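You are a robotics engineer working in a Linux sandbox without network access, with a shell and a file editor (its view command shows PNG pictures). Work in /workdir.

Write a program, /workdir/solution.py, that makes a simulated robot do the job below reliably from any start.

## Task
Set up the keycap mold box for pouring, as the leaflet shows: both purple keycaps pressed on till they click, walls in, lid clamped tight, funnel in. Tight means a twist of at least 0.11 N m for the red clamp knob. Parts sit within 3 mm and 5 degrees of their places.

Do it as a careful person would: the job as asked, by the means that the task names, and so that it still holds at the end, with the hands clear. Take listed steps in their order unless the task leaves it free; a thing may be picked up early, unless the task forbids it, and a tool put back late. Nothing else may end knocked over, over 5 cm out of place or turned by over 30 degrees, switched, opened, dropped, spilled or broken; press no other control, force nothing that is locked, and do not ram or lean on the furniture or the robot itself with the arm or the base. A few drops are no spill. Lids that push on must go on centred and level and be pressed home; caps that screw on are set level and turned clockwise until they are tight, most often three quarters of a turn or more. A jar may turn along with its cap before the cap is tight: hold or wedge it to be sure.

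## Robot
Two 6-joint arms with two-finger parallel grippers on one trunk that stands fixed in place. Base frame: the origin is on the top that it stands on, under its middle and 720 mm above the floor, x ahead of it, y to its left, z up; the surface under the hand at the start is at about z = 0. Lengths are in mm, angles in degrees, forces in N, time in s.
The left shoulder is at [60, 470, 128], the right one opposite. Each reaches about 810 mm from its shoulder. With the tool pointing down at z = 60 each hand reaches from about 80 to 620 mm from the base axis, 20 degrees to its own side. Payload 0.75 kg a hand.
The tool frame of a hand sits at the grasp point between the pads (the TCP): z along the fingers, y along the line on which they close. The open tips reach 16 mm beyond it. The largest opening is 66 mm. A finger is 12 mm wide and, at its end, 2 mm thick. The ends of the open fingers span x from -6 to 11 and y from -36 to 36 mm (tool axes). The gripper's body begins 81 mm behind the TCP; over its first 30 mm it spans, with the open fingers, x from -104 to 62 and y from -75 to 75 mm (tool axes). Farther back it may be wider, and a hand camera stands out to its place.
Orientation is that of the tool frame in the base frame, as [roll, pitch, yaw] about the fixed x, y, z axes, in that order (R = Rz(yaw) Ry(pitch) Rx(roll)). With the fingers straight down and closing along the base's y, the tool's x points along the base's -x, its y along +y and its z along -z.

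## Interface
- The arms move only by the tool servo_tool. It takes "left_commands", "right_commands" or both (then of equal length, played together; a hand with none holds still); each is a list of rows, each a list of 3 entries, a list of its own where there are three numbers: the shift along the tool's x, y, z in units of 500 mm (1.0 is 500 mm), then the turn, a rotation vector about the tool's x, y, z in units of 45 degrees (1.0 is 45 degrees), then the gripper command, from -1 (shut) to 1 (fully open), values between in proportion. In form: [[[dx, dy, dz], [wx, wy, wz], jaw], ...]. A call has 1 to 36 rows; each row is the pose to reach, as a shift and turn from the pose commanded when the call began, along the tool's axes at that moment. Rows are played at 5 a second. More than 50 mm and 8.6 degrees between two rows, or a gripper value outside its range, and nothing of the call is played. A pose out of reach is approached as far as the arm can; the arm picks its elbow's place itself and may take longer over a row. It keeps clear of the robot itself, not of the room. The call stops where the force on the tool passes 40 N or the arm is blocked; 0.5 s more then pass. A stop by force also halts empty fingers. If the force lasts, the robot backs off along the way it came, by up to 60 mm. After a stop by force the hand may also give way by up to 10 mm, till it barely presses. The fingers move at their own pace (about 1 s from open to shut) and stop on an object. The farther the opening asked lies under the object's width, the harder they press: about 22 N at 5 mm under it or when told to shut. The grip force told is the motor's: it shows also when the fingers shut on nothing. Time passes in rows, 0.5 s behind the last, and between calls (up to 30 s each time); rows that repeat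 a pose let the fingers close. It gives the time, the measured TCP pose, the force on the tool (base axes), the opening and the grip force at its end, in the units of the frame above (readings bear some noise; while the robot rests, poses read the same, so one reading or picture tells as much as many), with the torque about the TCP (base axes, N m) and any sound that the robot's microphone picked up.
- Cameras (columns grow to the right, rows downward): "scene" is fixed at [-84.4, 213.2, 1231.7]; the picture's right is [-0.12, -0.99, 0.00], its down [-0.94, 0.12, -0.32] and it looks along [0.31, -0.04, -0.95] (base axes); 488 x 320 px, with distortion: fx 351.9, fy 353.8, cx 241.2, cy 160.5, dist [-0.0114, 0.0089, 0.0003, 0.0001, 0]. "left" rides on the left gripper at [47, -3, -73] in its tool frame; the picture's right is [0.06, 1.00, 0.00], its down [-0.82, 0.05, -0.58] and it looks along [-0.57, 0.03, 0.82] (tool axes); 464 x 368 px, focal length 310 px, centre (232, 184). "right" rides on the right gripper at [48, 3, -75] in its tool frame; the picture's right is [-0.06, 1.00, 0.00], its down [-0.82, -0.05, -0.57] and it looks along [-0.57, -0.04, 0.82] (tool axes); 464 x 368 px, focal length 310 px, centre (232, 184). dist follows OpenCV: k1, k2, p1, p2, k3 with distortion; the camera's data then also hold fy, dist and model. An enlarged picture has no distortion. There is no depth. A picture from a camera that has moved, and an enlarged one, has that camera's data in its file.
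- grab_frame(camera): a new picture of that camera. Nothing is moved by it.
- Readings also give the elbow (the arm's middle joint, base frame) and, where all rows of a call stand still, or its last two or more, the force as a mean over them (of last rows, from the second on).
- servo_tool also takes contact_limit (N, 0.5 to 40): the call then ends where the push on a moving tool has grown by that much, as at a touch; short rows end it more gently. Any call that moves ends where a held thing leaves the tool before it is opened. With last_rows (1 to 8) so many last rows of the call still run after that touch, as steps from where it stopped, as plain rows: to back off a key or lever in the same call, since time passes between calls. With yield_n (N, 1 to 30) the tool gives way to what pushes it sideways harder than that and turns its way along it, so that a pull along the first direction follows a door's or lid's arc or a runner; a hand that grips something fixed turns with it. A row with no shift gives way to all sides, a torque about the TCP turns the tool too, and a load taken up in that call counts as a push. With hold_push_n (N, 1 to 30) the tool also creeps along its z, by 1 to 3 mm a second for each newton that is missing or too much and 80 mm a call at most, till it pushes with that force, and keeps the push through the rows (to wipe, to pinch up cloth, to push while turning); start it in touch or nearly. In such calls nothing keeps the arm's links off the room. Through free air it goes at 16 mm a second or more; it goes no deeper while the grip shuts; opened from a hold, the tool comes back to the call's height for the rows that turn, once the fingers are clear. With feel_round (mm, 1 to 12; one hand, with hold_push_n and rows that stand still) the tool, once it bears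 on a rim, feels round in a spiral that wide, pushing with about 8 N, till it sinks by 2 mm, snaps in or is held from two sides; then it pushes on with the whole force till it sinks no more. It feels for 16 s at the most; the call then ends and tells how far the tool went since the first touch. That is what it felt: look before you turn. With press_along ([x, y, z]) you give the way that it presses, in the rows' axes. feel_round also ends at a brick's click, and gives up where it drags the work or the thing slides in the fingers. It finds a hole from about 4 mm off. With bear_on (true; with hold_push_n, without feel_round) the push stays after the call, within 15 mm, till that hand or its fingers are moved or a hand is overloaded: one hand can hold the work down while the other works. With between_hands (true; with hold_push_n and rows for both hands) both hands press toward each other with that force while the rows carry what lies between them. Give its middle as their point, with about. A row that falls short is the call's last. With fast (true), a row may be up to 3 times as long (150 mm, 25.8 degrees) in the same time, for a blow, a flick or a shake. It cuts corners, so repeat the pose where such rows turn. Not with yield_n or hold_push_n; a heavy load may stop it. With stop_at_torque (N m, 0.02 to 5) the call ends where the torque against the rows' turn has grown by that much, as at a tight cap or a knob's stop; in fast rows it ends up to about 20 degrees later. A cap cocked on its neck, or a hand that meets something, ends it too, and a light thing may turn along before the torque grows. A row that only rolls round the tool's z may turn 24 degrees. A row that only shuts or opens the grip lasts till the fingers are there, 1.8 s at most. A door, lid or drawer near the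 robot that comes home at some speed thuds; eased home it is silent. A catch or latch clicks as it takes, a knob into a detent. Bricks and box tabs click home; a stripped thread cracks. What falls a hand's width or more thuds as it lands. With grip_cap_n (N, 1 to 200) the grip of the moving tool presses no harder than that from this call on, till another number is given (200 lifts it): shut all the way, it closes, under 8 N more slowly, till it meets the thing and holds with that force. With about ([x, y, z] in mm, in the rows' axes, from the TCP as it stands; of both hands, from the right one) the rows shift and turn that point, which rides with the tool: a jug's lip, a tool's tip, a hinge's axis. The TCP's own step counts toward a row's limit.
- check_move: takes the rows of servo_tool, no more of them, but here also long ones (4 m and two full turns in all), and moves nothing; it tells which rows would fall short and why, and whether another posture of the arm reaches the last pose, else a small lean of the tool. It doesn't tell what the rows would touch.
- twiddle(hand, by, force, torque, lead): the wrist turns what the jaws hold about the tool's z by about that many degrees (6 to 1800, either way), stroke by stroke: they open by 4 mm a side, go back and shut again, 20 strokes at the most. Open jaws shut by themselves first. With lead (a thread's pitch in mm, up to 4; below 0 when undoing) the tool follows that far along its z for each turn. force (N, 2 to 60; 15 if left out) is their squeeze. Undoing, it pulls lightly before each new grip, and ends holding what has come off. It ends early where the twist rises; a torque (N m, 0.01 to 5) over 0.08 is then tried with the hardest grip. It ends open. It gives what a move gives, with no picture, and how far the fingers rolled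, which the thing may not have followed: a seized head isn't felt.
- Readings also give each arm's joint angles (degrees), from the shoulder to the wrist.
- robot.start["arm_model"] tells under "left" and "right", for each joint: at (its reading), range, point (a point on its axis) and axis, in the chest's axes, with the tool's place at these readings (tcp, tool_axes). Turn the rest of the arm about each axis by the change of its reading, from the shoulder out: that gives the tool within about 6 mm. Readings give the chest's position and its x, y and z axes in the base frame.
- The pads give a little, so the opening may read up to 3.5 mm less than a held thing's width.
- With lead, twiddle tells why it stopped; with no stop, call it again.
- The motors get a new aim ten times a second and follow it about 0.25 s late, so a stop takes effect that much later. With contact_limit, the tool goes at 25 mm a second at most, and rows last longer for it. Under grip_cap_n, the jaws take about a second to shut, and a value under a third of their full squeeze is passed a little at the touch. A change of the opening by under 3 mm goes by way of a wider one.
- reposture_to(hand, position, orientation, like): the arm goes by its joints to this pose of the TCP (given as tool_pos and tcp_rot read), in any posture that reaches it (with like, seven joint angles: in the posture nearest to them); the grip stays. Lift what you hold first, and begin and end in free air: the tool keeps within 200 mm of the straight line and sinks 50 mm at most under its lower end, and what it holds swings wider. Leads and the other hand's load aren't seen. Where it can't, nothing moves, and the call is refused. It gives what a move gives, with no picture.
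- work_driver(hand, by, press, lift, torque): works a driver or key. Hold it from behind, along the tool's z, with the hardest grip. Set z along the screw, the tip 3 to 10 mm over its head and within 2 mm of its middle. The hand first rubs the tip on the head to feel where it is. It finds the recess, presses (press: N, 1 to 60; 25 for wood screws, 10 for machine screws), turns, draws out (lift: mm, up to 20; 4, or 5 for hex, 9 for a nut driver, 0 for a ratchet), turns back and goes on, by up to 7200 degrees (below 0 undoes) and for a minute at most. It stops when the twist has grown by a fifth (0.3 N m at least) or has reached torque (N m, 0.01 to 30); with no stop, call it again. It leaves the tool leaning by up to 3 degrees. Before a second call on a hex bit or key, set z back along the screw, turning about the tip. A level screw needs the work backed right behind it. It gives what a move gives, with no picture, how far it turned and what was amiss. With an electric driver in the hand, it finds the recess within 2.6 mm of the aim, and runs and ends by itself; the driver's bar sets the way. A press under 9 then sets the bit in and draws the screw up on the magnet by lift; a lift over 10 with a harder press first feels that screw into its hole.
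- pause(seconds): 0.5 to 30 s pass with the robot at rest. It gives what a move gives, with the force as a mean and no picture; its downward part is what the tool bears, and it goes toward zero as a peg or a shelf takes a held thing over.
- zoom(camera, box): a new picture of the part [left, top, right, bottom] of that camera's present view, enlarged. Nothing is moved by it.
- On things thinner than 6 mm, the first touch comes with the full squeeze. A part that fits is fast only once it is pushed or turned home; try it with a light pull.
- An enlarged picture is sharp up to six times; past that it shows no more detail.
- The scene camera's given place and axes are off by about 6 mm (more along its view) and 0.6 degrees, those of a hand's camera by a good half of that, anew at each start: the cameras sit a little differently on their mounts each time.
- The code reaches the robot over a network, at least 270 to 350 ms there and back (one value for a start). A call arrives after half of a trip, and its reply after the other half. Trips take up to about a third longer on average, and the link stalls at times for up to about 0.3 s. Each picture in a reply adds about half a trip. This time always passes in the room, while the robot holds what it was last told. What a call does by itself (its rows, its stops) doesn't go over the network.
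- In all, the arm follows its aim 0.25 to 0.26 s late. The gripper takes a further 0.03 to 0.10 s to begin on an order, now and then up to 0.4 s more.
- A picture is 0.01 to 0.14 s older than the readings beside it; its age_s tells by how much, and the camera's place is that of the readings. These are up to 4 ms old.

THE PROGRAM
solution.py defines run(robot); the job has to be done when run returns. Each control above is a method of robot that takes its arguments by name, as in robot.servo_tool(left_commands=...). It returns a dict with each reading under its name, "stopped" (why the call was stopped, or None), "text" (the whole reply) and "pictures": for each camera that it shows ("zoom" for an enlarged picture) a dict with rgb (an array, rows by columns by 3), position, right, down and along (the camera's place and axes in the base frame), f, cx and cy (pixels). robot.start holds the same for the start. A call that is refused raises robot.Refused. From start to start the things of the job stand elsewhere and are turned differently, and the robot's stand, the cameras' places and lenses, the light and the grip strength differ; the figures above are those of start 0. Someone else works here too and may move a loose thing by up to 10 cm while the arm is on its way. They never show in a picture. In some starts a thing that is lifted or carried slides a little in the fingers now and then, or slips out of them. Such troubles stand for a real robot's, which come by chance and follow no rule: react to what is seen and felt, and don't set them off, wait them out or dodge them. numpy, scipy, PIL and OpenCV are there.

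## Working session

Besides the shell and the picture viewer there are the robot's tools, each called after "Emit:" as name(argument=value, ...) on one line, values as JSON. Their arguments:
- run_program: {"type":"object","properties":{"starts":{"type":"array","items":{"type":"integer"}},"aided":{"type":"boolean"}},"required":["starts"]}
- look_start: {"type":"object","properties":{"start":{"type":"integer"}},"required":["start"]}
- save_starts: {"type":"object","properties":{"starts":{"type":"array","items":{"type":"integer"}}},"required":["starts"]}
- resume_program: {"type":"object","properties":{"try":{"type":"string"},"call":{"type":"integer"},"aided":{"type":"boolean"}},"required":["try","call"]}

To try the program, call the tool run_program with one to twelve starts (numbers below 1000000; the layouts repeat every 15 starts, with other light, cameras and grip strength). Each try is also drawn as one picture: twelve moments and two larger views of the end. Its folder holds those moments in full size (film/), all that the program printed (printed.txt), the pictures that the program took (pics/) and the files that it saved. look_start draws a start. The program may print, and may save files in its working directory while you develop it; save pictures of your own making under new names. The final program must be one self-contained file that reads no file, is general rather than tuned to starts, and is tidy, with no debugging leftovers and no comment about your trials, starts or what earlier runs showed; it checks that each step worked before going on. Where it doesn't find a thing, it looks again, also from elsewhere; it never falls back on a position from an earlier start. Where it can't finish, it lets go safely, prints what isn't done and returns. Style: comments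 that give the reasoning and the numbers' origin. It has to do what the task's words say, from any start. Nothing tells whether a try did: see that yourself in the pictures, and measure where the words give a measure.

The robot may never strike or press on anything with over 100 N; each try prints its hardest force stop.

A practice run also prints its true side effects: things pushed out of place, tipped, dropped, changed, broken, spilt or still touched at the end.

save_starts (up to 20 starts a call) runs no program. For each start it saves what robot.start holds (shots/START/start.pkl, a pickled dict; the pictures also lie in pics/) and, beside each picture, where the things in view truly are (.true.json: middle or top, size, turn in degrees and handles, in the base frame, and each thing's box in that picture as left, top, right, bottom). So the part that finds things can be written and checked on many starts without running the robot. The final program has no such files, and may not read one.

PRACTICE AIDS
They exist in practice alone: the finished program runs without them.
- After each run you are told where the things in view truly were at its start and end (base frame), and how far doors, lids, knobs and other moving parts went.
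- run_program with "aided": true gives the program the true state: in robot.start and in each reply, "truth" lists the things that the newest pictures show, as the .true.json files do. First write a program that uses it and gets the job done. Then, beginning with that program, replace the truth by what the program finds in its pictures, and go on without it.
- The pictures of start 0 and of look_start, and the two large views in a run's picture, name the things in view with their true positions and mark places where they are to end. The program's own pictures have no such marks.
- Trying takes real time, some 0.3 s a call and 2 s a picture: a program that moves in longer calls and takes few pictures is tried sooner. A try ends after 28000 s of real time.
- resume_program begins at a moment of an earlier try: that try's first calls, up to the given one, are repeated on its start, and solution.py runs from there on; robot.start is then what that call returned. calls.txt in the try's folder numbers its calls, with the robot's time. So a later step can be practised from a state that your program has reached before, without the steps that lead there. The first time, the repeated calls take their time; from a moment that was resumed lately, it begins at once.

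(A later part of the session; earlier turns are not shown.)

```bash
cd /workdir/dev; sed -n 1,53p p4b_find.py; sed -n 108,260p p4b_find.py
```

```text
# ======================================================================================
# Finding things whose place isn't known
# ======================================================================================


def edge_maps(picture, blur):
    """For eight directions, where the picture has a clear edge across that direction, give or take `blur` px."""
    image = cv2.GaussianBlur(picture.smooth, (0, 0), max(0.25 * blur, 0.3))
    dx, dy = (cv2.Sobel(image, cv2.CV_32F, a, 1 - a, scale=1 / 8) for a in (1, 0))
    xx, xy, yy = (dx * dx).sum(2), (dx * dy).sum(2), (dy * dy).sum(2)
    direction = 0.5 * np.arctan2(2 * xy, xx - yy)
    contrast = np.sqrt(xx + yy) / (25 + image.mean(2)) * np.hypot(1, 0.3 * blur)
    merit = np.clip((contrast - 0.008) / 0.04, 0, 1)
    merit[cv2.dilate(picture.silhouette(picture.blockers).astype(np.uint8), np.ones((9, 9))) > 0] = 0
    size = 2 * int(0.6 * blur) + 1
    maps = []
    for k in range(8):
        near = cv2.dilate(merit * np.cos(direction - np.float32(k * np.pi / 8)) ** 16, np.ones((size, size)))
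        near = cv2.GaussianBlur(near, (0, 0), 0.4 * blur)
        # In a cluttered part of the picture there are edges everywhere, so they tell less.
        maps.append(near - 0.6 * cv2.blur(near, (6 * size + 1,) * 2))
    return np.pad(np.array(maps), ((0, 0), (1, 1), (1, 1)))


def search(shape, picture, around, span, turns, step, others=(), tries=5):
    """Find a shape that stands up to `span` (x, y) from a pose, turned by one of `turns` about the vertical."""
    centre = around[:3, 3]
    grid = np.array([(x, y, 0) for x in np.arange(-span[0], span[0] + 1, step)
                     for y in np.arange(-span[1], span[1] + 1, step)])
    maps = edge_maps(picture, max(step * picture.scale(centre), 2.0))
    moved = (grid @ picture.camera[:3, :3]).astype(np.float32)
    guesses = []
    for degrees in turns:
        T = nudge(around, np.r_[0, 0, 0, 0, 0, np.radians(degrees)])
        eye = apply(inv(T), picture.eye)
        places, tangents, outs, _, rim, _ = shape.outline(eye)
        keep = np.flatnonzero(~shape.hides(places + 0.05 * outs, eye) & (rim | (rim.mean() < 0.2)))
        keep = keep[::1 + len(keep) // 130]
        points = apply(T, places[keep])
        along = picture.project(apply(T, places[keep] + tangents[keep])) - picture.project(points)
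        bins = np.round(np.arctan2(along[:, 0], -along[:, 1]) * 8 / np.pi).astype(int) % 8
        c = apply(inv(picture.camera), points).astype(np.float32)[None] + moved[:, None]
        pixels = c[..., :2] * (picture.f / np.maximum(c[..., 2:], 1)) + (picture.centre + 1.5).astype(np.float32)
        pixels = np.clip(pixels, 0, picture.size + 1).astype(np.int32)
        scores = maps[bins, pixels[..., 1], pixels[..., 0]].mean(1)
        guesses += [(scores[i], shift(*grid[i]) @ T) for i in np.argsort(-scores)[:20]]
    starts = []
    for _, T in sorted(guesses, key=lambda guess: -guess[0]):
        if len(starts) < tries and all(apart(T, other)[0] > 2.5 * step or apart(T, other)[1] > 12 for other in starts):
            starts.append(T)
    return best_of(fit(shape, T, picture, 1.5 * step, spread=(15, 15, 8, 3, 3, 6), others=others) for T in starts)



def spot(kind, picture, level_at, others=(), ignored=()):
    """Find the parts of one kind by their colour and shape. Gives a list of fits.

    level_at tells how high a part seen at a pixel lies. What the `ignored` things cover is left out.
    """
    masked = cv2.dilate(picture.silhouette(ignored).astype(np.uint8), np.ones((7, 7))) > 0
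    mask = (paint_score(picture.smooth, kind.paint) > 0.5) & ~picture.silhouette(picture.blockers) & ~masked
    mask = cv2.morphologyEx(mask.astype(np.uint8), cv2.MORPH_OPEN, np.ones((2, 2)))
    count, labels, boxes, centres = cv2.connectedComponentsWithStats(mask)
    found = []
    for label in range(1, count):
        _, _, width, height, area = boxes[label]
        size = kind.radius * picture.scale(picture.on_level(centres[label], 15))
        left, top, right, bottom = np.r_[centres[label] - 5 * size, centres[label] + 5 * size].clip(0).astype(int)
        # A part covers 1 to 3 times its radius squared, and comes twice at the most. Far more of its
        # colour round it is cloth or the like; a blob far too small is a speck or a glint.
        if (size > 4 and area > 0.15 * size ** 2 and mask[top:bottom, left:right].sum() < 7.5 * size ** 2
                and 0.6 * size < max(width, height) < 3.5 * size):
            found.append(match_blob(kind, picture, labels == label, level_at(centres[label]), others))
    return found
```

```bash
cd /workdir/dev; sed -n 165,356p p7_bench.py; grep -n "get_ready" -B12 -A12 p9_job.py | cut -d- -f2-; ls; ls ../shots | wc -l
```

```text
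                best = margin, path
            if margin > 0:
                break
        if best[0] < 0: note("tight travel", best[0])
        arm.follow(best[1][1:])
        if apart(arm.pose, T)[0] > 25:
            raise Trouble(f"the {arm.side} arm didn't get where it was sent")

    def park(self, arm, T=None):
        T = parking(arm) if T is None else T
        if apart(arm.pose, T)[0] > 30:
            self.travel(arm, T)

    def use(self, arm):
        """Make room for an arm by parking the other."""
        for other in self.arms:
            if other is not arm:
                self.park(other)

    def viewpoints(self, arm, target, distance):
        """Poses, clear of everything, in which the hand's camera has a point just above the fingertips."""
        sight = arm.mount[:3, :3] @ arm.frame.ray((arm.frame.centre[0], 95))
        leans = (0, 0), (-22, 12), (-22, -12), (18, 0), (-35, 0)
        poses = []
        for yaw, (pitch, roll) in itertools.product(range(0, 360, 30), leans):
            T = turn(EZ, yaw) @ turn(EY, 180 + pitch) @ turn(EX, roll)
            T = shift(*(target - apply(T, arm.mount[:3, 3] + distance * sight))) @ T
            if arm.room(T) > 2 and T[2, 3] > CLEAR_HEIGHT + TIP_Z and self.clearance(T, OPEN, load=arm.load) > 25:
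                poses.append(T)
        return poses

    # ---------------------------------------------------------------- looking

    def overview(self):
        """The scene camera's picture, with both arms out of the way."""
        for arm in self.arms:
            self.park(arm, next(self.parkings[arm]))
        picture = scene_picture(self.robot)
        picture.camera = self.scene_error @ picture.camera
        picture.blockers = [self.trunk.solid] + [(arm.chain.bulk(arm.joints), np.eye(4)) for arm in self.arms]
        return picture

    def views(self, point, count, distance=215):
        """Pictures of a point from up to `count` sides, the steepest first, by the arm that gets round it best."""
        arm, poses = max(((arm, self.viewpoints(arm, point, distance)) for arm in self.arms),
                         key=lambda choice: len(choice[1]))
        eyes = np.array([(T @ arm.mount)[:3, 3] for T in poses])
        for index in far_apart(eyes, eyes[:, 2].argmax(), count) if poses else ():
            self.use(arm)
            arm.jaw = OPEN if arm.load is None else 0
            self.travel(arm, poses[index])
            yield arm.look()

    def survey(self):
        """Find what the scene camera shows. Its place is only roughly known, so all is 20 mm off at worst."""
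        def seek(shape, around, *where):
            """A right fit scores over 0.6 and a wrong one about 0.3. Then the arms are moved for another picture."""
            fits = []
            while len(fits) < 3 and not (fits and best_of(fits).score > 0.55):
                if len(fits) == len(pictures):
                    pictures.append(self.overview())
                found = search(shape, pictures[len(fits)], around, *where)
                fits.append(found._replace(pose=pictures[len(fits)].slide(found.pose, around[2, 3])))
            return Thing(shape, best_of(fits).pose, score=best_of(fits).score)

        pictures = []
        facing = turn(EZ, -90)      # the leaflet and the board stand so that the robot can read them
        self.leaflet = seek(leaflet_shape(), shift(520, 450, 0) @ facing, (130, 230), range(-24, 25, 3), 8)
        self.board = seek(board_shape(), shift(290, 100, 0) @ facing, (130, 230), range(-18, 19, 2), 8)
        self.board.pose = flat(self.board.pose)
        self.mold = seek(base_shape(), shift(240, 80, 6), (220, 280), range(0, 180, 6), 6)
        self.loose = []
        for picture in itertools.chain(pictures, (self.overview() for _ in range(2 - len(pictures)))):
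            for kind in KINDS:
                self.notice(kind, picture)
            show(picture, [t.solid for t in self.things()[1:]], "scene")
            if len(self.loose) >= sum(len(kind.places) for kind in KINDS):
                break
        if all(thing.kind is not LID for thing in self.loose):      # its rails are the first place for a hand to look
            self.loose.append(Thing(LID.shape, self.board.pose @ shift(*RAILS, RAIL_TOP), LID, 0.0))
        note("survey", [round(t.score, 2) for t in self.things()[1:4]], [(t.kind.name, round(t.score, 2), round(tilt(t.pose))) for t in self.loose])

    def locate_board(self, picture):
        """Fit the board anew in a hand's picture. Its racks tell best how the walls in them stand."""
        board = self.board
        found = fit(board.shape, board.pose, picture, 8, (4, 4, 0.5, 0.1, 0.1, 0.6), others=[self.mold.solid])
        board.pose = flat(found.pose)
        for wall, (x, y) in itertools.product(self.loose, RACKS):
            along, across, _ = apply(inv(board.pose), wall.middle)
            if wall.kind in WALLS and abs(along - x) < 81 and abs(across - y) < 10 and abs(wall.pose[2, 2]) > 0.9:
                wall.pose = board.pose @ shift(along, y, BOARD_TOP)

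    def spot_lid(self, picture):
        """The lid is as white as the table, so only its edges tell. It is sought on its rails first."""
        anywhere = ((shift(*picture.on_level(picture.size / 2, BOARD_TOP)), (130, 130)) if picture.arm
                    else (shift(280, 60, BOARD_TOP), (220, 360)))
        for around, *where in ((self.board.pose @ shift(*RAILS, RAIL_TOP), (24, 24), range(-15, 16, 5), 3),
                               (*anywhere, range(0, 180, 5), 6)):
            found = search(LID.shape, picture, around, *where, [self.mold.solid])
            found = found._replace(pose=picture.slide(found.pose, around[2, 3]))
            # The mold's plate and walls are as long as the lid, and so look like it.
            if found.score > 0.6 and found.count > 200 and norm((found.pose - self.mold.pose)[:2, 3]) > 60:
                return [found]
        return []

    def notice(self, kind, picture):
        """Enter the loose parts of one kind that a picture shows, and return them."""
        def level_at(pixel):
            for level in self.mold.pose[2, 3] + np.array([LID_TOP, LID_LEVEL, PLATE_TOP]):
                if abs(self.ground(picture.on_level(pixel, level + 5)) - level) < 4.5:
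                    return level
            return BOARD_TOP / 2

        # The leaflet has pictures of the parts, and parts that are in their places are not loose.
        ignored = [self.leaflet.solid] + [(kind.shape, self.mold.pose @ shift(z=height) @ place)
                                          for other, place in self.fitted if other is kind for height in (0, kind.seat)]
        fits = self.spot_lid(picture) if kind is LID else spot(kind, picture, level_at, [self.mold.solid], ignored)
        close = picture.arm is not None
        seen = [Thing(kind.shape, found.pose, kind, found.score) for found in fits]
        seen = [new for new in seen if new.score > (0.25 if close else 0.12) and in_work_area(new.middle)
                and (close or all(old.kind is not kind or norm(old.middle - new.middle) > 20 for old in self.mirages))]
        self.loose = [old for old in self.loose if old.kind is not kind
                      or all(norm(old.middle - new.middle) > 28 for new in seen)] + seen
        return seen

    def settle(self, thing, picture, reach):
        """Refine a loose part's pose. A picture tells depth and tilt poorly, so resting on something is preferred."""
        def refined(start, spread):
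            return fit(kind.shape, start, picture, reach, spread, kind.paint, [self.mold.solid])

        kind = thing.kind
        free = refined(thing.pose, (6, 6, 6, 12, 12, 12))
        middle = apply(free.pose, kind.middle)
        # The lid on its rails and a wall that stands on the board can only be level.
        level_only = self.on_rails(thing) or (kind in WALLS and tilt(free.pose) < 20
                                              and self.inside_board(thing.corners).min() > 0)
        pixel, choices = picture.project(middle), [] if level_only else [(free.score - 0.1, free)]
        note("  free", round(free.score, 2), free.count, d6(free.pose, thing.pose), "tilt", tilt(free.pose), "z", free.pose[2, 3])
        ground = self.ground(middle)
        levels = {ground} | ({0, BOARD_TOP} if abs(self.inside_board(middle)) < 12 else set())
        for level in [RAIL_TOP] if self.on_rails(thing) else levels:
            found = refined(on_ray(kind, kind.levelled(free.pose), picture, pixel, level), (6, 6, 0.4, 0.2, 0.2, 8))
            choices.append((found.score + 0.03 * (level == ground), found))
            note("  level", level, round(found.score, 2), d6(found.pose, thing.pose), "z", found.pose[2, 3])
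        gap = self.height(Thing(kind.shape, free.pose))
        if abs(gap) < 9 and not level_only:     # it may lean on the board's edge
            start = shift(*(picture.on_level(pixel, middle[2] - gap) - middle)) @ free.pose
            found = refined(start, (6, 6, 0.4, 6, 6, 8))
            choices.append((found.score - 0.07, found))
            note("  leaning", round(found.score, 2), d6(found.pose, thing.pose), "tilt", tilt(found.pose))
        # From some sides a leaning part looks like an upright one, so what was seen before counts a little too.
        up = thing.pose[:3, 2]
        _, best = max(choices, key=lambda choice: choice[0] - 0.04 * (angle(choice[1].pose[:3, 2], up) > 18))
        # Upside down, a knob shows all the edges of an upright one and its collar too, so that pose wins a near tie.
        if kind is KNOB and abs(best.pose[2, 2]) > 0.7:
            turned = refined(best.pose @ shift(z=KNOB_HEIGHT) @ turn(EX, 180), (6, 6, 0.4, 0.2, 0.2, 8))
            note("  other way up", round(turned.score, 2), "against", round(best.score, 2), "tilt", tilt(best.pose))
            best = max(best, turned, key=lambda found: found.score * (1 - 0.04 * found.pose[2, 2]))
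        thing.pose, thing.score = best.pose, best.score

    def locate(self, thing, picture, others=()):
        """Fit the mold or the lid anew in a hand's picture. Tells whether it was found."""
        def slid(T):
            """Pushed about, it keeps its height and tilt, which one picture tells poorly."""
            attitude = swing(T[:3, 2], thing.anchor[:3, 2]) @ T
            start = pose(attitude[:3, :3], picture.slide(T, thing.anchor[2, 3])[:3, 3])
            return fit(thing.shape, start, picture, 4, (4, 4, 1, 0.4, 0.4, 2), others=others)

        best, free = slid(thing.pose), track(thing.shape, thing.pose, picture, others)
        if free.score > best.score + 0.05:
            best = best_of([best, slid(free.pose)])
        note("  located", round(best.score, 2), best.count, d6(best.pose, thing.pose), "free", round(free.score, 2), d6(free.pose, best.pose) if free.score > best.score + 0.05 else "")
        # A close view of the mold, with under 600 edge points, may fit best at a wrong tilt.
        # On the board's edge it leans by 9 degrees at most.
        credible = thing is not self.mold or (free.count > 600 and tilt(free.pose) < 9)
        if credible and free.score > max(best.score + 0.08, 0.7) and best_of([best, free]) is free:
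            best, thing.anchor = free, free.pose
        show(picture, [(thing.shape, best.pose), *others], f"located {best.score:.2f}")
        if best.score > 0.55:
            thing.pose = best.pose
        return best.score > 0.55

    def seek_mold(self):
        """Find the mold anew after it has been moved. The smallest turn keeps its two ends apart."""
        picture = self.overview()
        found = search(self.mold.shape, picture, self.mold.anchor, (170, 170), range(-90, 90, 6), 6)
        note("mold sought", round(found.score, 2), d6(found.pose, self.mold.pose))
        self.mold.pose = picture.slide(found.pose, self.mold.anchor[2, 3])
        if not any(self.locate(self.mold, picture) for picture in self.views(self.mold.middle, 3)):
            raise Trouble("the mold is not to be seen")

    # ---------------------------------------------------------------- calibrating
        for arm in self.arms:
            if arm.load is not None:
                self.put_aside(arm, arm.load.kind.places[0])
            self.park(arm)


def work(robot):
    job = Job(robot)
    steps = [(f"{kind.name} in place", functools.partial(job.install, kind, place))
             for kind in KINDS for place in kind.places]
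    steps.insert(-1, ("knobs tight", job.clamp))
    try:
592:        job.persist(3, job.get_ready)
        while steps:
            steps[0][1]()
            del steps[0]
        print("The mold box is ready for pouring. Its knobs held {:.2f} and {:.2f} N m, as read.".format(*job.twists))
    except Trouble as trouble:
        print(f"Stopped, as {trouble}. Not done:", ", ".join(name for name, _ in steps))
    try:
        job.persist(3, job.leave)
    except Trouble as trouble:
        print(f"The arms are not drawn back, as {trouble}.")
a1.py
a2.py
a3.pkl
a3.py
a3b.py
a3c.py
a4.py
a5.py
a6.py
a7.py
a8.py
a9.py
ba0.py
bak
bak2
bak3
bak4
bak5
bak6
bak7
bak8
bak9
build.sh
casts.pkl
e1.py
e2.py
ed.py
exp1.py
exp10.py
exp11.py
exp12.py
exp13.py
exp2.py
exp3.py
exp4.py
exp5.py
exp6.py
exp7.py
exp8.py
exp9.py
exp_common.py
eyes.pkl
final.py
final_v1.txt
final_v2.txt
final_v3.txt
k1.py
kin0.py
lib.py
mkres.py
mock.py
mounts.pkl
n.sh
p0_head.py
p1_geometry.py
p2_shape.py
p3_models.py
p4_fit.py
p4a_kinds.py
p4b_find.py
p5_chain.py
p6_arm.py
p7_bench.py
p8_job.py
p9_job.py
psheet.py
rec.py
res.py
sheet.py
st.py
t1.py
t10.py
t2.py
t20.py
t21.py
t22.py
t23.py
t24.py
t25.py
t26.py
t27.py
t28.py
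t29.py
t3.py
t30.py
t31.py
t4.py
t40.py
t41.py
t42.py
t43.py
t44.py
t45.py
t45b.py
t46.py
t47.py
t48.py
t49.py
t5.py
t50.py
t51.py
t52.py
t53.py
t54.py
t55.py
t56.py
t57.py
t6.py
t7.py
t8.py
t9.py
t_5010.py
t_base.py
t_base2.py
t_fing.py
t_fing2.py
t_flip.py
t_flip2.py
t_flip3.py
t_fun.py
t_fun2.py
t_parts.py
t_purple.py
t_rough.py
t_survey.py
tools.py
z1.py
z2.py
115
```

```bash
cd /workdir; python3 -c "
import cv2,numpy as np
ims=[cv2.resize(cv2.imread(f'runs/039_start6006/pics/{n}_scene.png'),None,fx=1.6,fy=1.6,interpolation=cv2.INTER_CUBIC) for n in ('000','006','019','031')]
cv2.imwrite('pics/sc6006.png',np.vstack([np.hstack(ims[:2]),np.hstack(ims[2:])]))"
```

```text
(no output)
```

View /workdir/pics/sc6006.png

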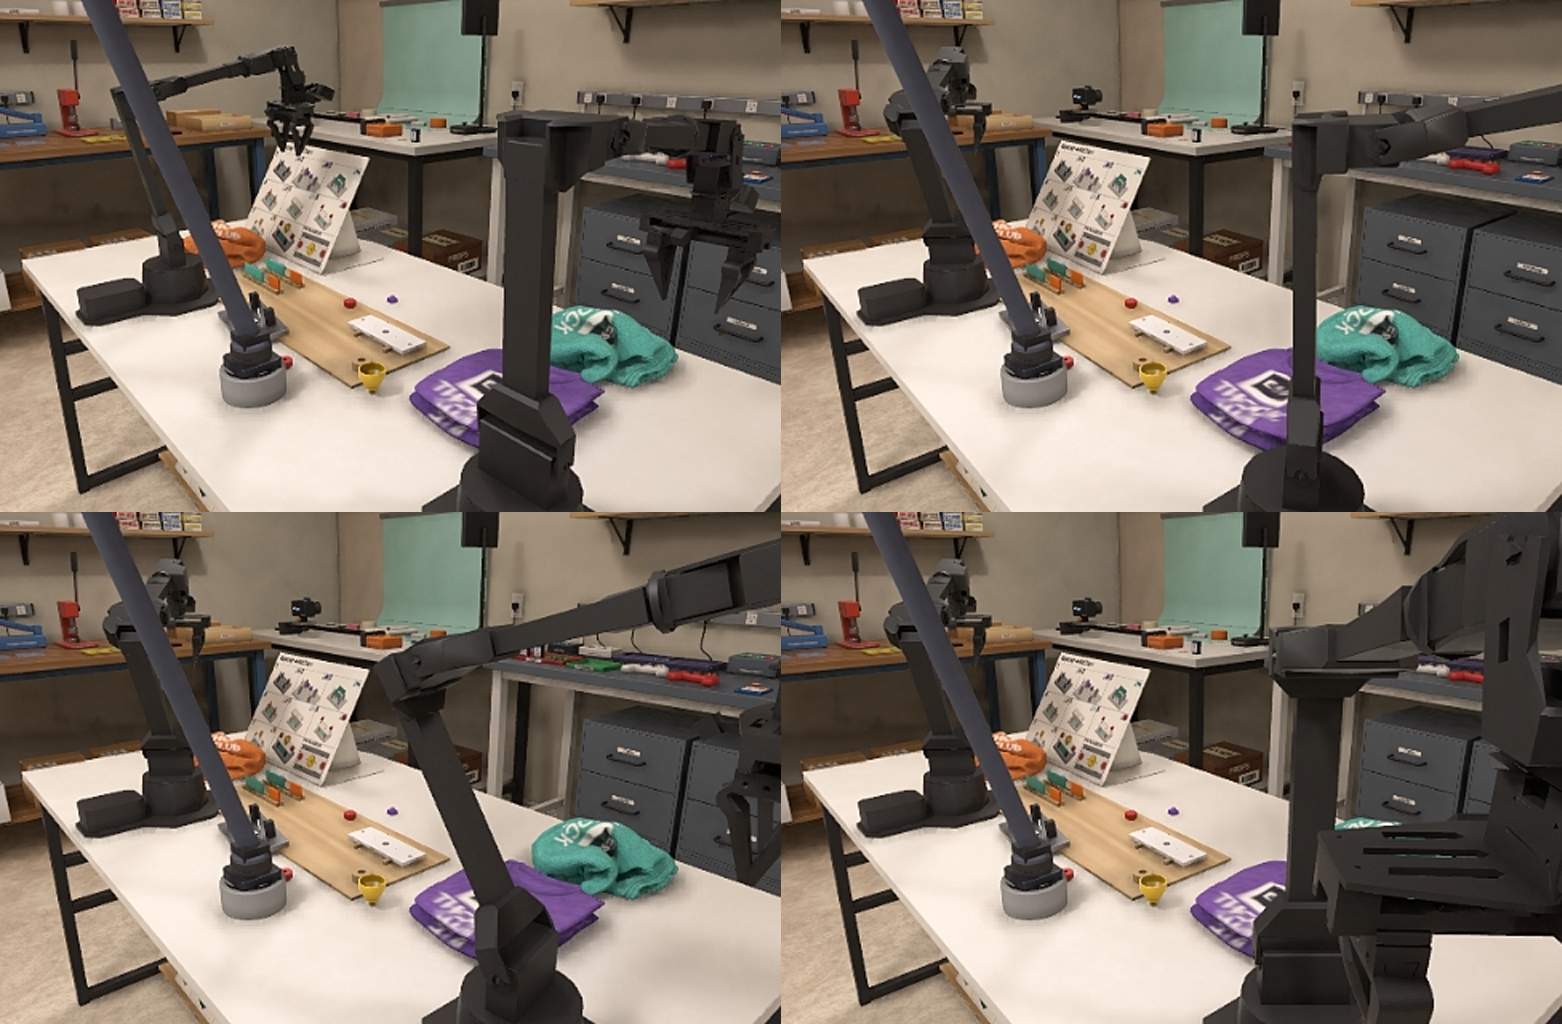

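```bash
cd /workdir/dev; mkdir -p bak10; cp p*.py bak10/; sed -n 1,164p p7_bench.py; grep -n "mirages" p8_job.py p9_job.py; grep -n "    def find(" -A62 p8_job.py p9_job.py | cut -d- -f3-; grep -n "seek_mold" p*.py
```

```text
# ======================================================================================
# The bench: what stands where, and moving the arms clear of it
# ======================================================================================

WORK_AREA = np.array([[-20, -420], [600, 640]])     # the table top between the arms, as far as they reach
CLEAR_HEIGHT = 90.0                                 # above the studs and above everything that lies about


class Thing:
    """Something on the bench or in the fingers. Its anchor is its pose when its height and tilt were best known."""

    def __init__(self, shape, T, kind=None, score=1.0):
        self.shape, self.pose, self.anchor, self.kind, self.score = shape, T, T, kind, score

    @property
    def solid(self):
        return self.shape, self.pose

    @property
    def middle(self):
        return apply(self.pose, self.kind.middle if self.kind else (0, 0, 20))

    @property
    def corners(self):
        return apply(self.pose, self.shape.corners)


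# A gauge as an arm saw it: its pose in the tool's frame, and the root of that pose's inverse covariance.
Sighting = collections.namedtuple("Sighting", "arm thing joints seen root")


def in_work_area(point):
    return bool(np.all((point[:2] > WORK_AREA[0]) & (point[:2] < WORK_AREA[1])))


def far_apart(features, first, count):
    """The indices of up to `count` rows that differ as much as they can, beginning with a given one."""
    chosen = [int(first)]
    while len(chosen) < min(count, len(features)):
        chosen.append(int(np.argmax(np.linalg.norm(features[:, None] - features[chosen], axis=2).min(1))))
    return chosen


def scene_picture(robot):
    """The scene camera's view of the work area, put together from tiles enlarged three times."""
    whole = robot.grab_frame(camera="scene")["pictures"]["scene"]
    coarse = Picture(whole)
    outline = coarse.project([(x, y, z) for x in WORK_AREA[:, 0] for y in WORK_AREA[:, 1] for z in (0, 100)]
                             + [(520, 500, 270)])
    low, high = np.clip([outline.min(0), outline.max(0)], 0, coarse.size - 1).astype(int)
    tile, size = coarse.size / 3, tuple(int(n) for n in 3 * (high - low))
    centre = 3 * (np.array([whole["cx"], whole["cy"]]) - low)
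    plain = cv2.resize(coarse.rgb[low[1]:high[1], low[0]:high[0]], size).astype(np.float32)
    canvas = plain.copy()
    counts = np.ceil((high - low) / tile - 0.05).astype(int)
    for corner in itertools.product(*(np.linspace(low[a], max(high[a] - tile[a], low[a]), counts[a]) for a in (0, 1))):
        corner = np.minimum(corner, coarse.size - tile)
        part = robot.zoom(camera="scene", box=np.r_[corner, corner + tile].tolist())["pictures"]["zoom"]
        ratio = 3 * whole["f"] / part["f"]
        warp = np.c_[ratio * np.eye(2), centre - 0.5 - ratio * (np.array([part["cx"], part["cy"]]) - 0.5)]
        image = cv2.warpAffine(part["rgb"][:, :, :3], warp, size,
                               flags=cv2.INTER_CUBIC, borderMode=cv2.BORDER_REPLICATE)
        covered = cv2.dilate(cv2.warpAffine(np.ones(part["rgb"].shape[:2], np.uint8), warp, size), np.ones((7, 7))) > 0
        # Each tile has its own exposure; the plain picture gives a common one.
        canvas[covered] = image[covered] * np.median((plain[covered].sum(1) + 1) / (image[covered].sum(1) + 1.0))
    joined = dict(whole, rgb=np.clip(canvas, 0, 255).astype(np.uint8), f=3 * whole["f"], cx=centre[0], cy=centre[1])
    return Picture(joined, gains=colour_gains(whole))


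def parking(arm, height=300, reach=190, outward=55):
    """A pose of the hand, drawn in over its own side."""
    x, y, _ = arm.chain.shoulder
    return shift(x, y, height) @ turn(EZ, outward * np.sign(y)) @ shift(x=reach) @ turn(EY, 180)


def parkings(arm, eye):
    """One pose after another in which an arm hides the least from the scene camera.

    That camera may stand behind the arm. What one pose hides counts more for the next, so that all gets seen.
    """
    poses = [parking(arm, *where) for where in itertools.product((300, 360), (190, 260, 335), (55, 30, 80, 105, 130))]
    poses = [T for T in poses if arm.room(T) > 0]
    # Points where the kit and the leaflet may be. For each centimetre of its detour, a pose has to show one more.
    points = np.array([*itertools.product(range(60, 441, 20), range(-250, 471, 20), [10]),
                       *((450 + z / 2, y, z) for y in range(250, 751, 50) for z in range(10, 270, 50))])
    hidden = np.array([arm.chain.bulk(arm.solve(T)).hides(points, eye) for T in poses])
    weights = np.ones(len(points))
    detours = np.array([apart(T, parking(arm))[0] / 10 for T in poses])
    while True:
        best = np.argmin(hidden @ weights + detours)
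        weights += 4 * hidden[best]
        yield poses[best]


class Bench:
    def __init__(self, robot):
        self.robot = robot
        self.arms = [Arm(robot, side) for side in ("left", "right")]
        eye = np.array(robot.start["pictures"]["scene"]["position"])
        self.parkings = {arm: parkings(arm, eye) for arm in self.arms}
        self.trunk = Thing(trunk_shape(), np.eye(4))
        self.leaflet = self.board = self.mold = None        # the mold is the base with all that is on it
        self.loose = []
        self.fitted = []                    # (kind, place) of the parts on the mold
        self.mirages = []                   # the parts that the scene camera showed and a hand's did not
        self.scene_error = np.eye(4)

    # ---------------------------------------------------------------- room to move

    def things(self, without=None):
        return [thing for thing in [self.trunk, self.leaflet, self.board, self.mold] + self.loose
                if thing is not None and thing is not without]

    def clearance(self, T, opening, without=None, load=None):
        """How far (up to 40 mm) the hand at a pose, with what it carries, is from everything."""
        near = apply(T, finger_points(round(opening)))
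        if load is not None:
            near = np.vstack([near, apply(T, load.corners)])
        body = apply(T, BODY_POINTS)
        things = self.things(without)
        corners = apply(inv(T), np.vstack([thing.corners for thing in things]))
        gap = min(near[:, 2].min(), body[:, 2].min() - 2, hand_shape(round(opening)).distance(corners))
        for thing in things:
            back = inv(thing.pose)
            # The body's points are 15 mm apart, and the leaflet's place is known only roughly.
            spare = 15 if thing is self.leaflet else 0
            gap = min(gap, thing.shape.distance(apply(back, near), 40 + spare) - spare,
                      thing.shape.distance(apply(back, body), 46 + spare) - 6 - spare)
        return gap

    def inside_board(self, points):
        """How far points are inside the board's outline; below zero they are over the table."""
        return np.min(BOARD_HALF - np.abs(apply(inv(self.board.pose), points)[..., :2]), axis=-1)

    def ground(self, point):
        """The height of what lies under a point: the table, the board or the mold."""
        heights = np.arange(0, 75, 0.5)
        column = apply(inv(self.mold.pose), np.c_[np.tile(point[:2], (len(heights), 1)), heights])
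        return max((heights * (self.mold.shape.gaps(column) < 0.2)).max(), BOARD_TOP * (self.inside_board(point) > 0))

    def on_rails(self, thing):
        return thing.kind is LID and norm(apply(inv(self.board.pose), thing.middle)[:2] - RAILS) < 40

    def height(self, thing):
        """How far a thing seems to float above the table or the board."""
        corners = thing.corners
        points = np.vstack([a + (corners - a) * share for a in corners[:8] for share in np.linspace(0.1, 1, 10)])
        return (points[:, 2] - BOARD_TOP * (self.inside_board(points) > 0)).min() - thing.shape.corners[:, 2].min()

    def travel(self, arm, T):
        """Bring the hand to a pose above the things, lifting the arm on the way as far as it needs."""
        start, goal = arm.joints, arm.solve(T)
        count = int(np.ceil(max(np.abs(goal - start).max() / 7, apart(arm.pose, T)[0] / 36, 1)))
        best = None
        for lift in (0, 4, 8, 14, 22, 32):
            raised = np.array([0, -lift, 0, 0, lift * (max(start[4], goal[4]) + lift < 120), 0])
            steps = int(np.ceil(lift / 4))
            path = [*np.linspace(start, start + raised, steps + 1),
                    *np.linspace(start + raised, goal + raised, count + 1)[1:],
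                    *np.linspace(goal + raised, goal, steps + 1)[1:]]
            poses = [arm.chain.forward(q + arm.offsets) for q in path]
            gaps = [min(self.clearance(P, arm.jaw, load=arm.load), P[2, 3] - 60) for P in poses]
            margin = min(gaps) - min(gaps[0] - 2, gaps[-1] - 2, 20)
            if best is None or margin > best[0]:
p9_job.py:79:            self.mirages.append(thing)
p9_job.py:28:    def find(self, kind):
        """The handiest loose part of a kind. If none is known, look from ever more places."""
        def known():
            return [thing for thing in self.loose if thing.kind is kind]

        def bother(thing):
            failures = sum(norm(thing.middle - point) < 30 for point in self.tried)
            return norm(thing.middle - self.mold.middle) + 300 * failures + 1000 * (thing.score < 0.2)

        near = self.mold.middle
        if self.lost is not None:
            near, self.lost = self.lost * (1, 1, 0), None
            self.loose = [thing for thing in self.loose if thing.kind is not kind]
            self.notice(kind, self.overview())
            for picture in self.views(near, 1, 260):
                self.notice(kind, picture)
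                show(picture, [one.solid for one in known()], "where lost")
        if not known():
            self.notice(kind, self.overview())
        # At 290 mm a hand's camera sees 430 by 340 mm, so these views overlap by half.
        grid = np.array(list(itertools.product((110, 280, 450), range(-250, 600, 165), [10])))
        for point in sorted(grid, key=lambda point: norm(point - near)):
            if not known():
                for picture in self.views(point, 1, 290):
                    self.notice(kind, picture)
                    show(picture, [one.solid for one in known()], "sweep")
        if not known():
            raise Trouble(f"no {kind.name} is to be seen")
        thing = min(known(), key=bother)
        self.tried.append(thing.middle)
        return thing

    def notice_anew(self, thing, picture):
        """The part as a picture shows it, however it lies now, or None. Someone may have moved it."""
        self.loose.remove(thing)
        if thing.kind is LID:
            seen = [thing] * self.locate(thing, picture)
            self.loose += seen
        else:
            seen = self.notice(thing.kind, picture)
        show(picture, [one.solid for one in seen] + [self.board.solid], f"{thing.kind.name} {[round(one.score, 2) for one in seen]}")
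        return min(seen, key=lambda one: norm(one.middle - thing.middle), default=None)

    def find_again(self, thing, picture):
        """Find a part anew in a hand's picture, and in an enlarged one if it doesn't plainly stand upright."""
        self.locate_board(picture)
        found = self.notice_anew(thing, picture)
        if found and (found.score < 0.7 or tilt(found.pose) > 8 or found.kind is KNOB):     # its two ends look alike
            picture = picture.arm.look_at(found.corners, 40)
            found = self.notice_anew(found, picture)
        if not found:
            self.mirages.append(thing)
            raise Trouble(f"the {thing.kind.name} isn't where it was")
        self.settle(found, picture, 3)
        if norm(found.middle - thing.middle) < 20:      # the earlier view, from another side, may have told more
            self.settle(thing, picture, 3)
            note("  earlier", thing.score, tilt(thing.pose), "new", found.score, tilt(found.pose))
            if thing.score > found.score + 0.03:
                found.pose, found.score = thing.pose, thing.score
        return found

    def get_over(self, thing, place):
        """Bring a hand over a part, planning anew with each look at it. Gives the part and the plan."""
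p7_bench.py:347:    def seek_mold(self):
p9_job.py:249:            self.seek_mold()
p9_job.py:409:            self.seek_mold()
```

```bash
cd /workdir/dev; cat t_survey.py; cat lib.py; cat build.sh; grep -n "^def scene_picture" -A32 p*.py | cut -d- -f3-;  grep -n "^def best_of" -A10 p*.py | cut -d- -f3-; grep -n "def slide" -A10 p*.py | cut -d- -f3-; grep -n "def on_level" -A8 p*.py | cut -d- -f3-
```

```text
exec(open('/workdir/dev/lib.py').read())
def stitch(tiles, scene):
    f=3*scene['f']; c=3*np.array([scene['cx'],scene['cy']]); H,W=3*np.array(scene['rgb'].shape[:2]); canvas=np.zeros((H,W,3),np.float32); cover=np.zeros((H,W,1),np.float32)
    coarse=cv2.resize(scene['rgb'],(W,H))
    for t in sum(tiles,[]):
        s=f/t['f']; M=np.array([[s,0,c[0]-.5-s*(t['cx']-.5)],[0,s,c[1]-.5-s*(t['cy']-.5)]])
        im=cv2.warpAffine(t['rgb'],M,(W,H),flags=cv2.INTER_CUBIC,borderMode=cv2.BORDER_REPLICATE); m=cv2.dilate(cv2.warpAffine(np.ones(t['rgb'].shape[:2],np.uint8),M,(W,H)),np.ones((9,9)))>0
        m&=cover[...,0]==0
        canvas[m]=im[m]*np.median((coarse[m].sum(1)+1.)/(im[m].sum(1)+1.)); cover[m]=1
    return dict(scene,rgb=np.clip(canvas,0,255).astype(np.uint8),f=f,cx=c[0],cy=c[1])
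NAMES={'base':'mold box base','lid':'white mold lid','board':'mold box kit board','leaflet':'leaflet','keycap':'purple master keycap','long wall':'long mold wall','short wall':'short mold wall','knob':'red clamp knob','funnel':'yellow pouring funnel'}
def rep(n,f,d,mid=0):
    p=apply(f.pose,[0,0,mid]); t=[a for a in d['truth'] if a['name']==NAMES[n]]; a=min(t,key=lambda a:norm(p[:2]-a['centre'][:2])) if t else None
    return '%s %.2f %s'%(n,f.score,(np.r_[p[:2]-a['centre'][:2],wrap(heading(f.pose[:2,0])-a['yaw'],180) if n in('base','lid','board','leaflet','long wall') else tilt(f.pose)-a['tilt']]).round().astype(int).tolist() if a else p.round().tolist())
if __name__=='__main__':
  for k in map(int,sys.argv[1:]):
    m,d=mosaic(k); P=Picture(stitch(d['tiles'],d['scene'])); t0=time.time(); out=[]
    lf=search(leaflet_shape(),P,shift(520,480,0)@turn(EZ,-90),(140,220),range(-30,31,3),7); out.append(rep('leaflet',lf,d))
    bd=search(board_shape(),P,shift(270,110,0)@turn(EZ,-90),(140,220),range(-20,21,2),7); out.append(rep('board',bd,d))
    bs=search(base_shape(),P,shift(250,80,5),(220,300),range(0,180,6),5); out.append(rep('base',bs,d))
    ld=search(LID.shape,P,bd.pose@shift(203,40,15),(120,120),range(-90,90,5),5); out.append(rep('lid',ld,d))
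    out.append('%.1fs'%(time.time()-t0)); items=[(leaflet_shape(),lf.pose),(board_shape(),bd.pose),(base_shape(),bs.pose),(LID.shape,ld.pose)]
    L=leaflet_shape()
    for K in(KEYCAP,LONG_WALL,SHORT_WALL,KNOB,FUNNEL):
        for f in spot(K,P,others=items[1:3],allowed=lambda p:-50<p[0]<620 and -450<p[1]<700 and P.shows(p,others=items[:1])[0]): out.append(rep(K.name,f,d,K.middle[2])); items.append((K.shape,f.pose))
    print(k,'; '.join(out),'%.1fs'%(time.time()-t0)); save(f'pics/s{k}.png',draw(P,items))
import glob
for f in sorted(glob.glob('/workdir/dev/p[0-9]*.py'))+['/workdir/dev/rec.py','/workdir/dev/tools.py']: exec(compile(open(f).read(),f,'exec'))
def mosaic(k):
    d=pickle.load(open(glob.glob(f'/workdir/runs/0*_start{k}/tiles.pkl')[0],'rb')); t=d['tiles']
    m=dict(t[0][0]); m['rgb']=np.vstack([np.hstack([x['rgb'] for x in row]) for row in t]); return m,d
#!/bin/bash
# build.sh extra... : library modules + extras -> solution.py
cd /workdir/dev
python3 - "$@" <<'P'
import sys,glob
parts=[open(f).read().strip('\n') for f in sorted(glob.glob('p[0-9]*.py'))+sys.argv[1:]]
open('/workdir/solution.py','w').write('\n\n\n'.join(parts)+'\n')
P
python3 -m pyflakes /workdir/solution.py 2>/dev/null | head; python3 -c "import ast;ast.parse(open('/workdir/solution.py').read())"
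p7_bench.py:44:def scene_picture(robot):
    """The scene camera's view of the work area, put together from tiles enlarged three times."""
    whole = robot.grab_frame(camera="scene")["pictures"]["scene"]
    coarse = Picture(whole)
    outline = coarse.project([(x, y, z) for x in WORK_AREA[:, 0] for y in WORK_AREA[:, 1] for z in (0, 100)]
                             + [(520, 500, 270)])
    low, high = np.clip([outline.min(0), outline.max(0)], 0, coarse.size - 1).astype(int)
    tile, size = coarse.size / 3, tuple(int(n) for n in 3 * (high - low))
    centre = 3 * (np.array([whole["cx"], whole["cy"]]) - low)
    plain = cv2.resize(coarse.rgb[low[1]:high[1], low[0]:high[0]], size).astype(np.float32)
    canvas = plain.copy()
    counts = np.ceil((high - low) / tile - 0.05).astype(int)
    for corner in itertools.product(*(np.linspace(low[a], max(high[a] - tile[a], low[a]), counts[a]) for a in (0, 1))):
        corner = np.minimum(corner, coarse.size - tile)
        part = robot.zoom(camera="scene", box=np.r_[corner, corner + tile].tolist())["pictures"]["zoom"]
        ratio = 3 * whole["f"] / part["f"]
        warp = np.c_[ratio * np.eye(2), centre - 0.5 - ratio * (np.array([part["cx"], part["cy"]]) - 0.5)]
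        image = cv2.warpAffine(part["rgb"][:, :, :3], warp, size,
                               flags=cv2.INTER_CUBIC, borderMode=cv2.BORDER_REPLICATE)
        covered = cv2.dilate(cv2.warpAffine(np.ones(part["rgb"].shape[:2], np.uint8), warp, size), np.ones((7, 7))) > 0
        # Each tile has its own exposure; the plain picture gives a common one.
        canvas[covered] = image[covered] * np.median((plain[covered].sum(1) + 1) / (image[covered].sum(1) + 1.0))
    joined = dict(whole, rgb=np.clip(canvas, 0, 255).astype(np.uint8), f=3 * whole["f"], cx=centre[0], cy=centre[1])
    return Picture(joined, gains=colour_gains(whole))


def parking(arm, height=300, reach=190, outward=55):
    """A pose of the hand, drawn in over its own side."""
    x, y, _ = arm.chain.shoulder
    return shift(x, y, height) @ turn(EZ, outward * np.sign(y)) @ shift(x=reach) @ turn(EY, 180)


def parkings(arm, eye):
p4_fit.py:171:def best_of(fits):
    """The best fit. Of two that score alike, the one that explains more edges is the likelier."""
    return max(fits, key=lambda found: found.score * found.count ** 0.25)


def fit(shape, start, picture, reach, spread=(30, 30, 30, 20, 20, 20), paint=None, others=()):
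    """Move a shape from `start` till its edges lie on those of the picture.

    reach is how far off (mm) the edges may be at first. `spread` (mm and degrees, outer axes)
    tells how far the pose may be from `start`. The score is the share of edge points that found
    their edge, and `weight` is the inverse covariance of the pose.
p4_fit.py:56:    def slide(self, T, z):
        """A pose shifted along the line of sight, which the picture hardly tells, to the height z."""
        return pose(T[:3, :3], self.on_level(self.project(T[:3, 3]), z))

    def scale(self, point):
        """Pixels per mm at a point."""
        return self.f / max((np.asarray(point) - self.eye) @ self.camera[:3, 2], 1.0)

    def shows(self, points, border=2, others=()):
        """Which points are inside the frame and not behind the fingers or the other things."""
        points = np.atleast_2d(points)
p4_fit.py:51:    def on_level(self, pixel, z):
        """Where the ray through a pixel meets the height z."""
        ray = self.ray(pixel)
        return self.eye + ray * (z - self.eye[2]) / np.minimum(ray[..., 2:], -1e-3)

    def slide(self, T, z):
        """A pose shifted along the line of sight, which the picture hardly tells, to the height z."""
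        return pose(T[:3, :3], self.on_level(self.project(T[:3, 3]), z))
```

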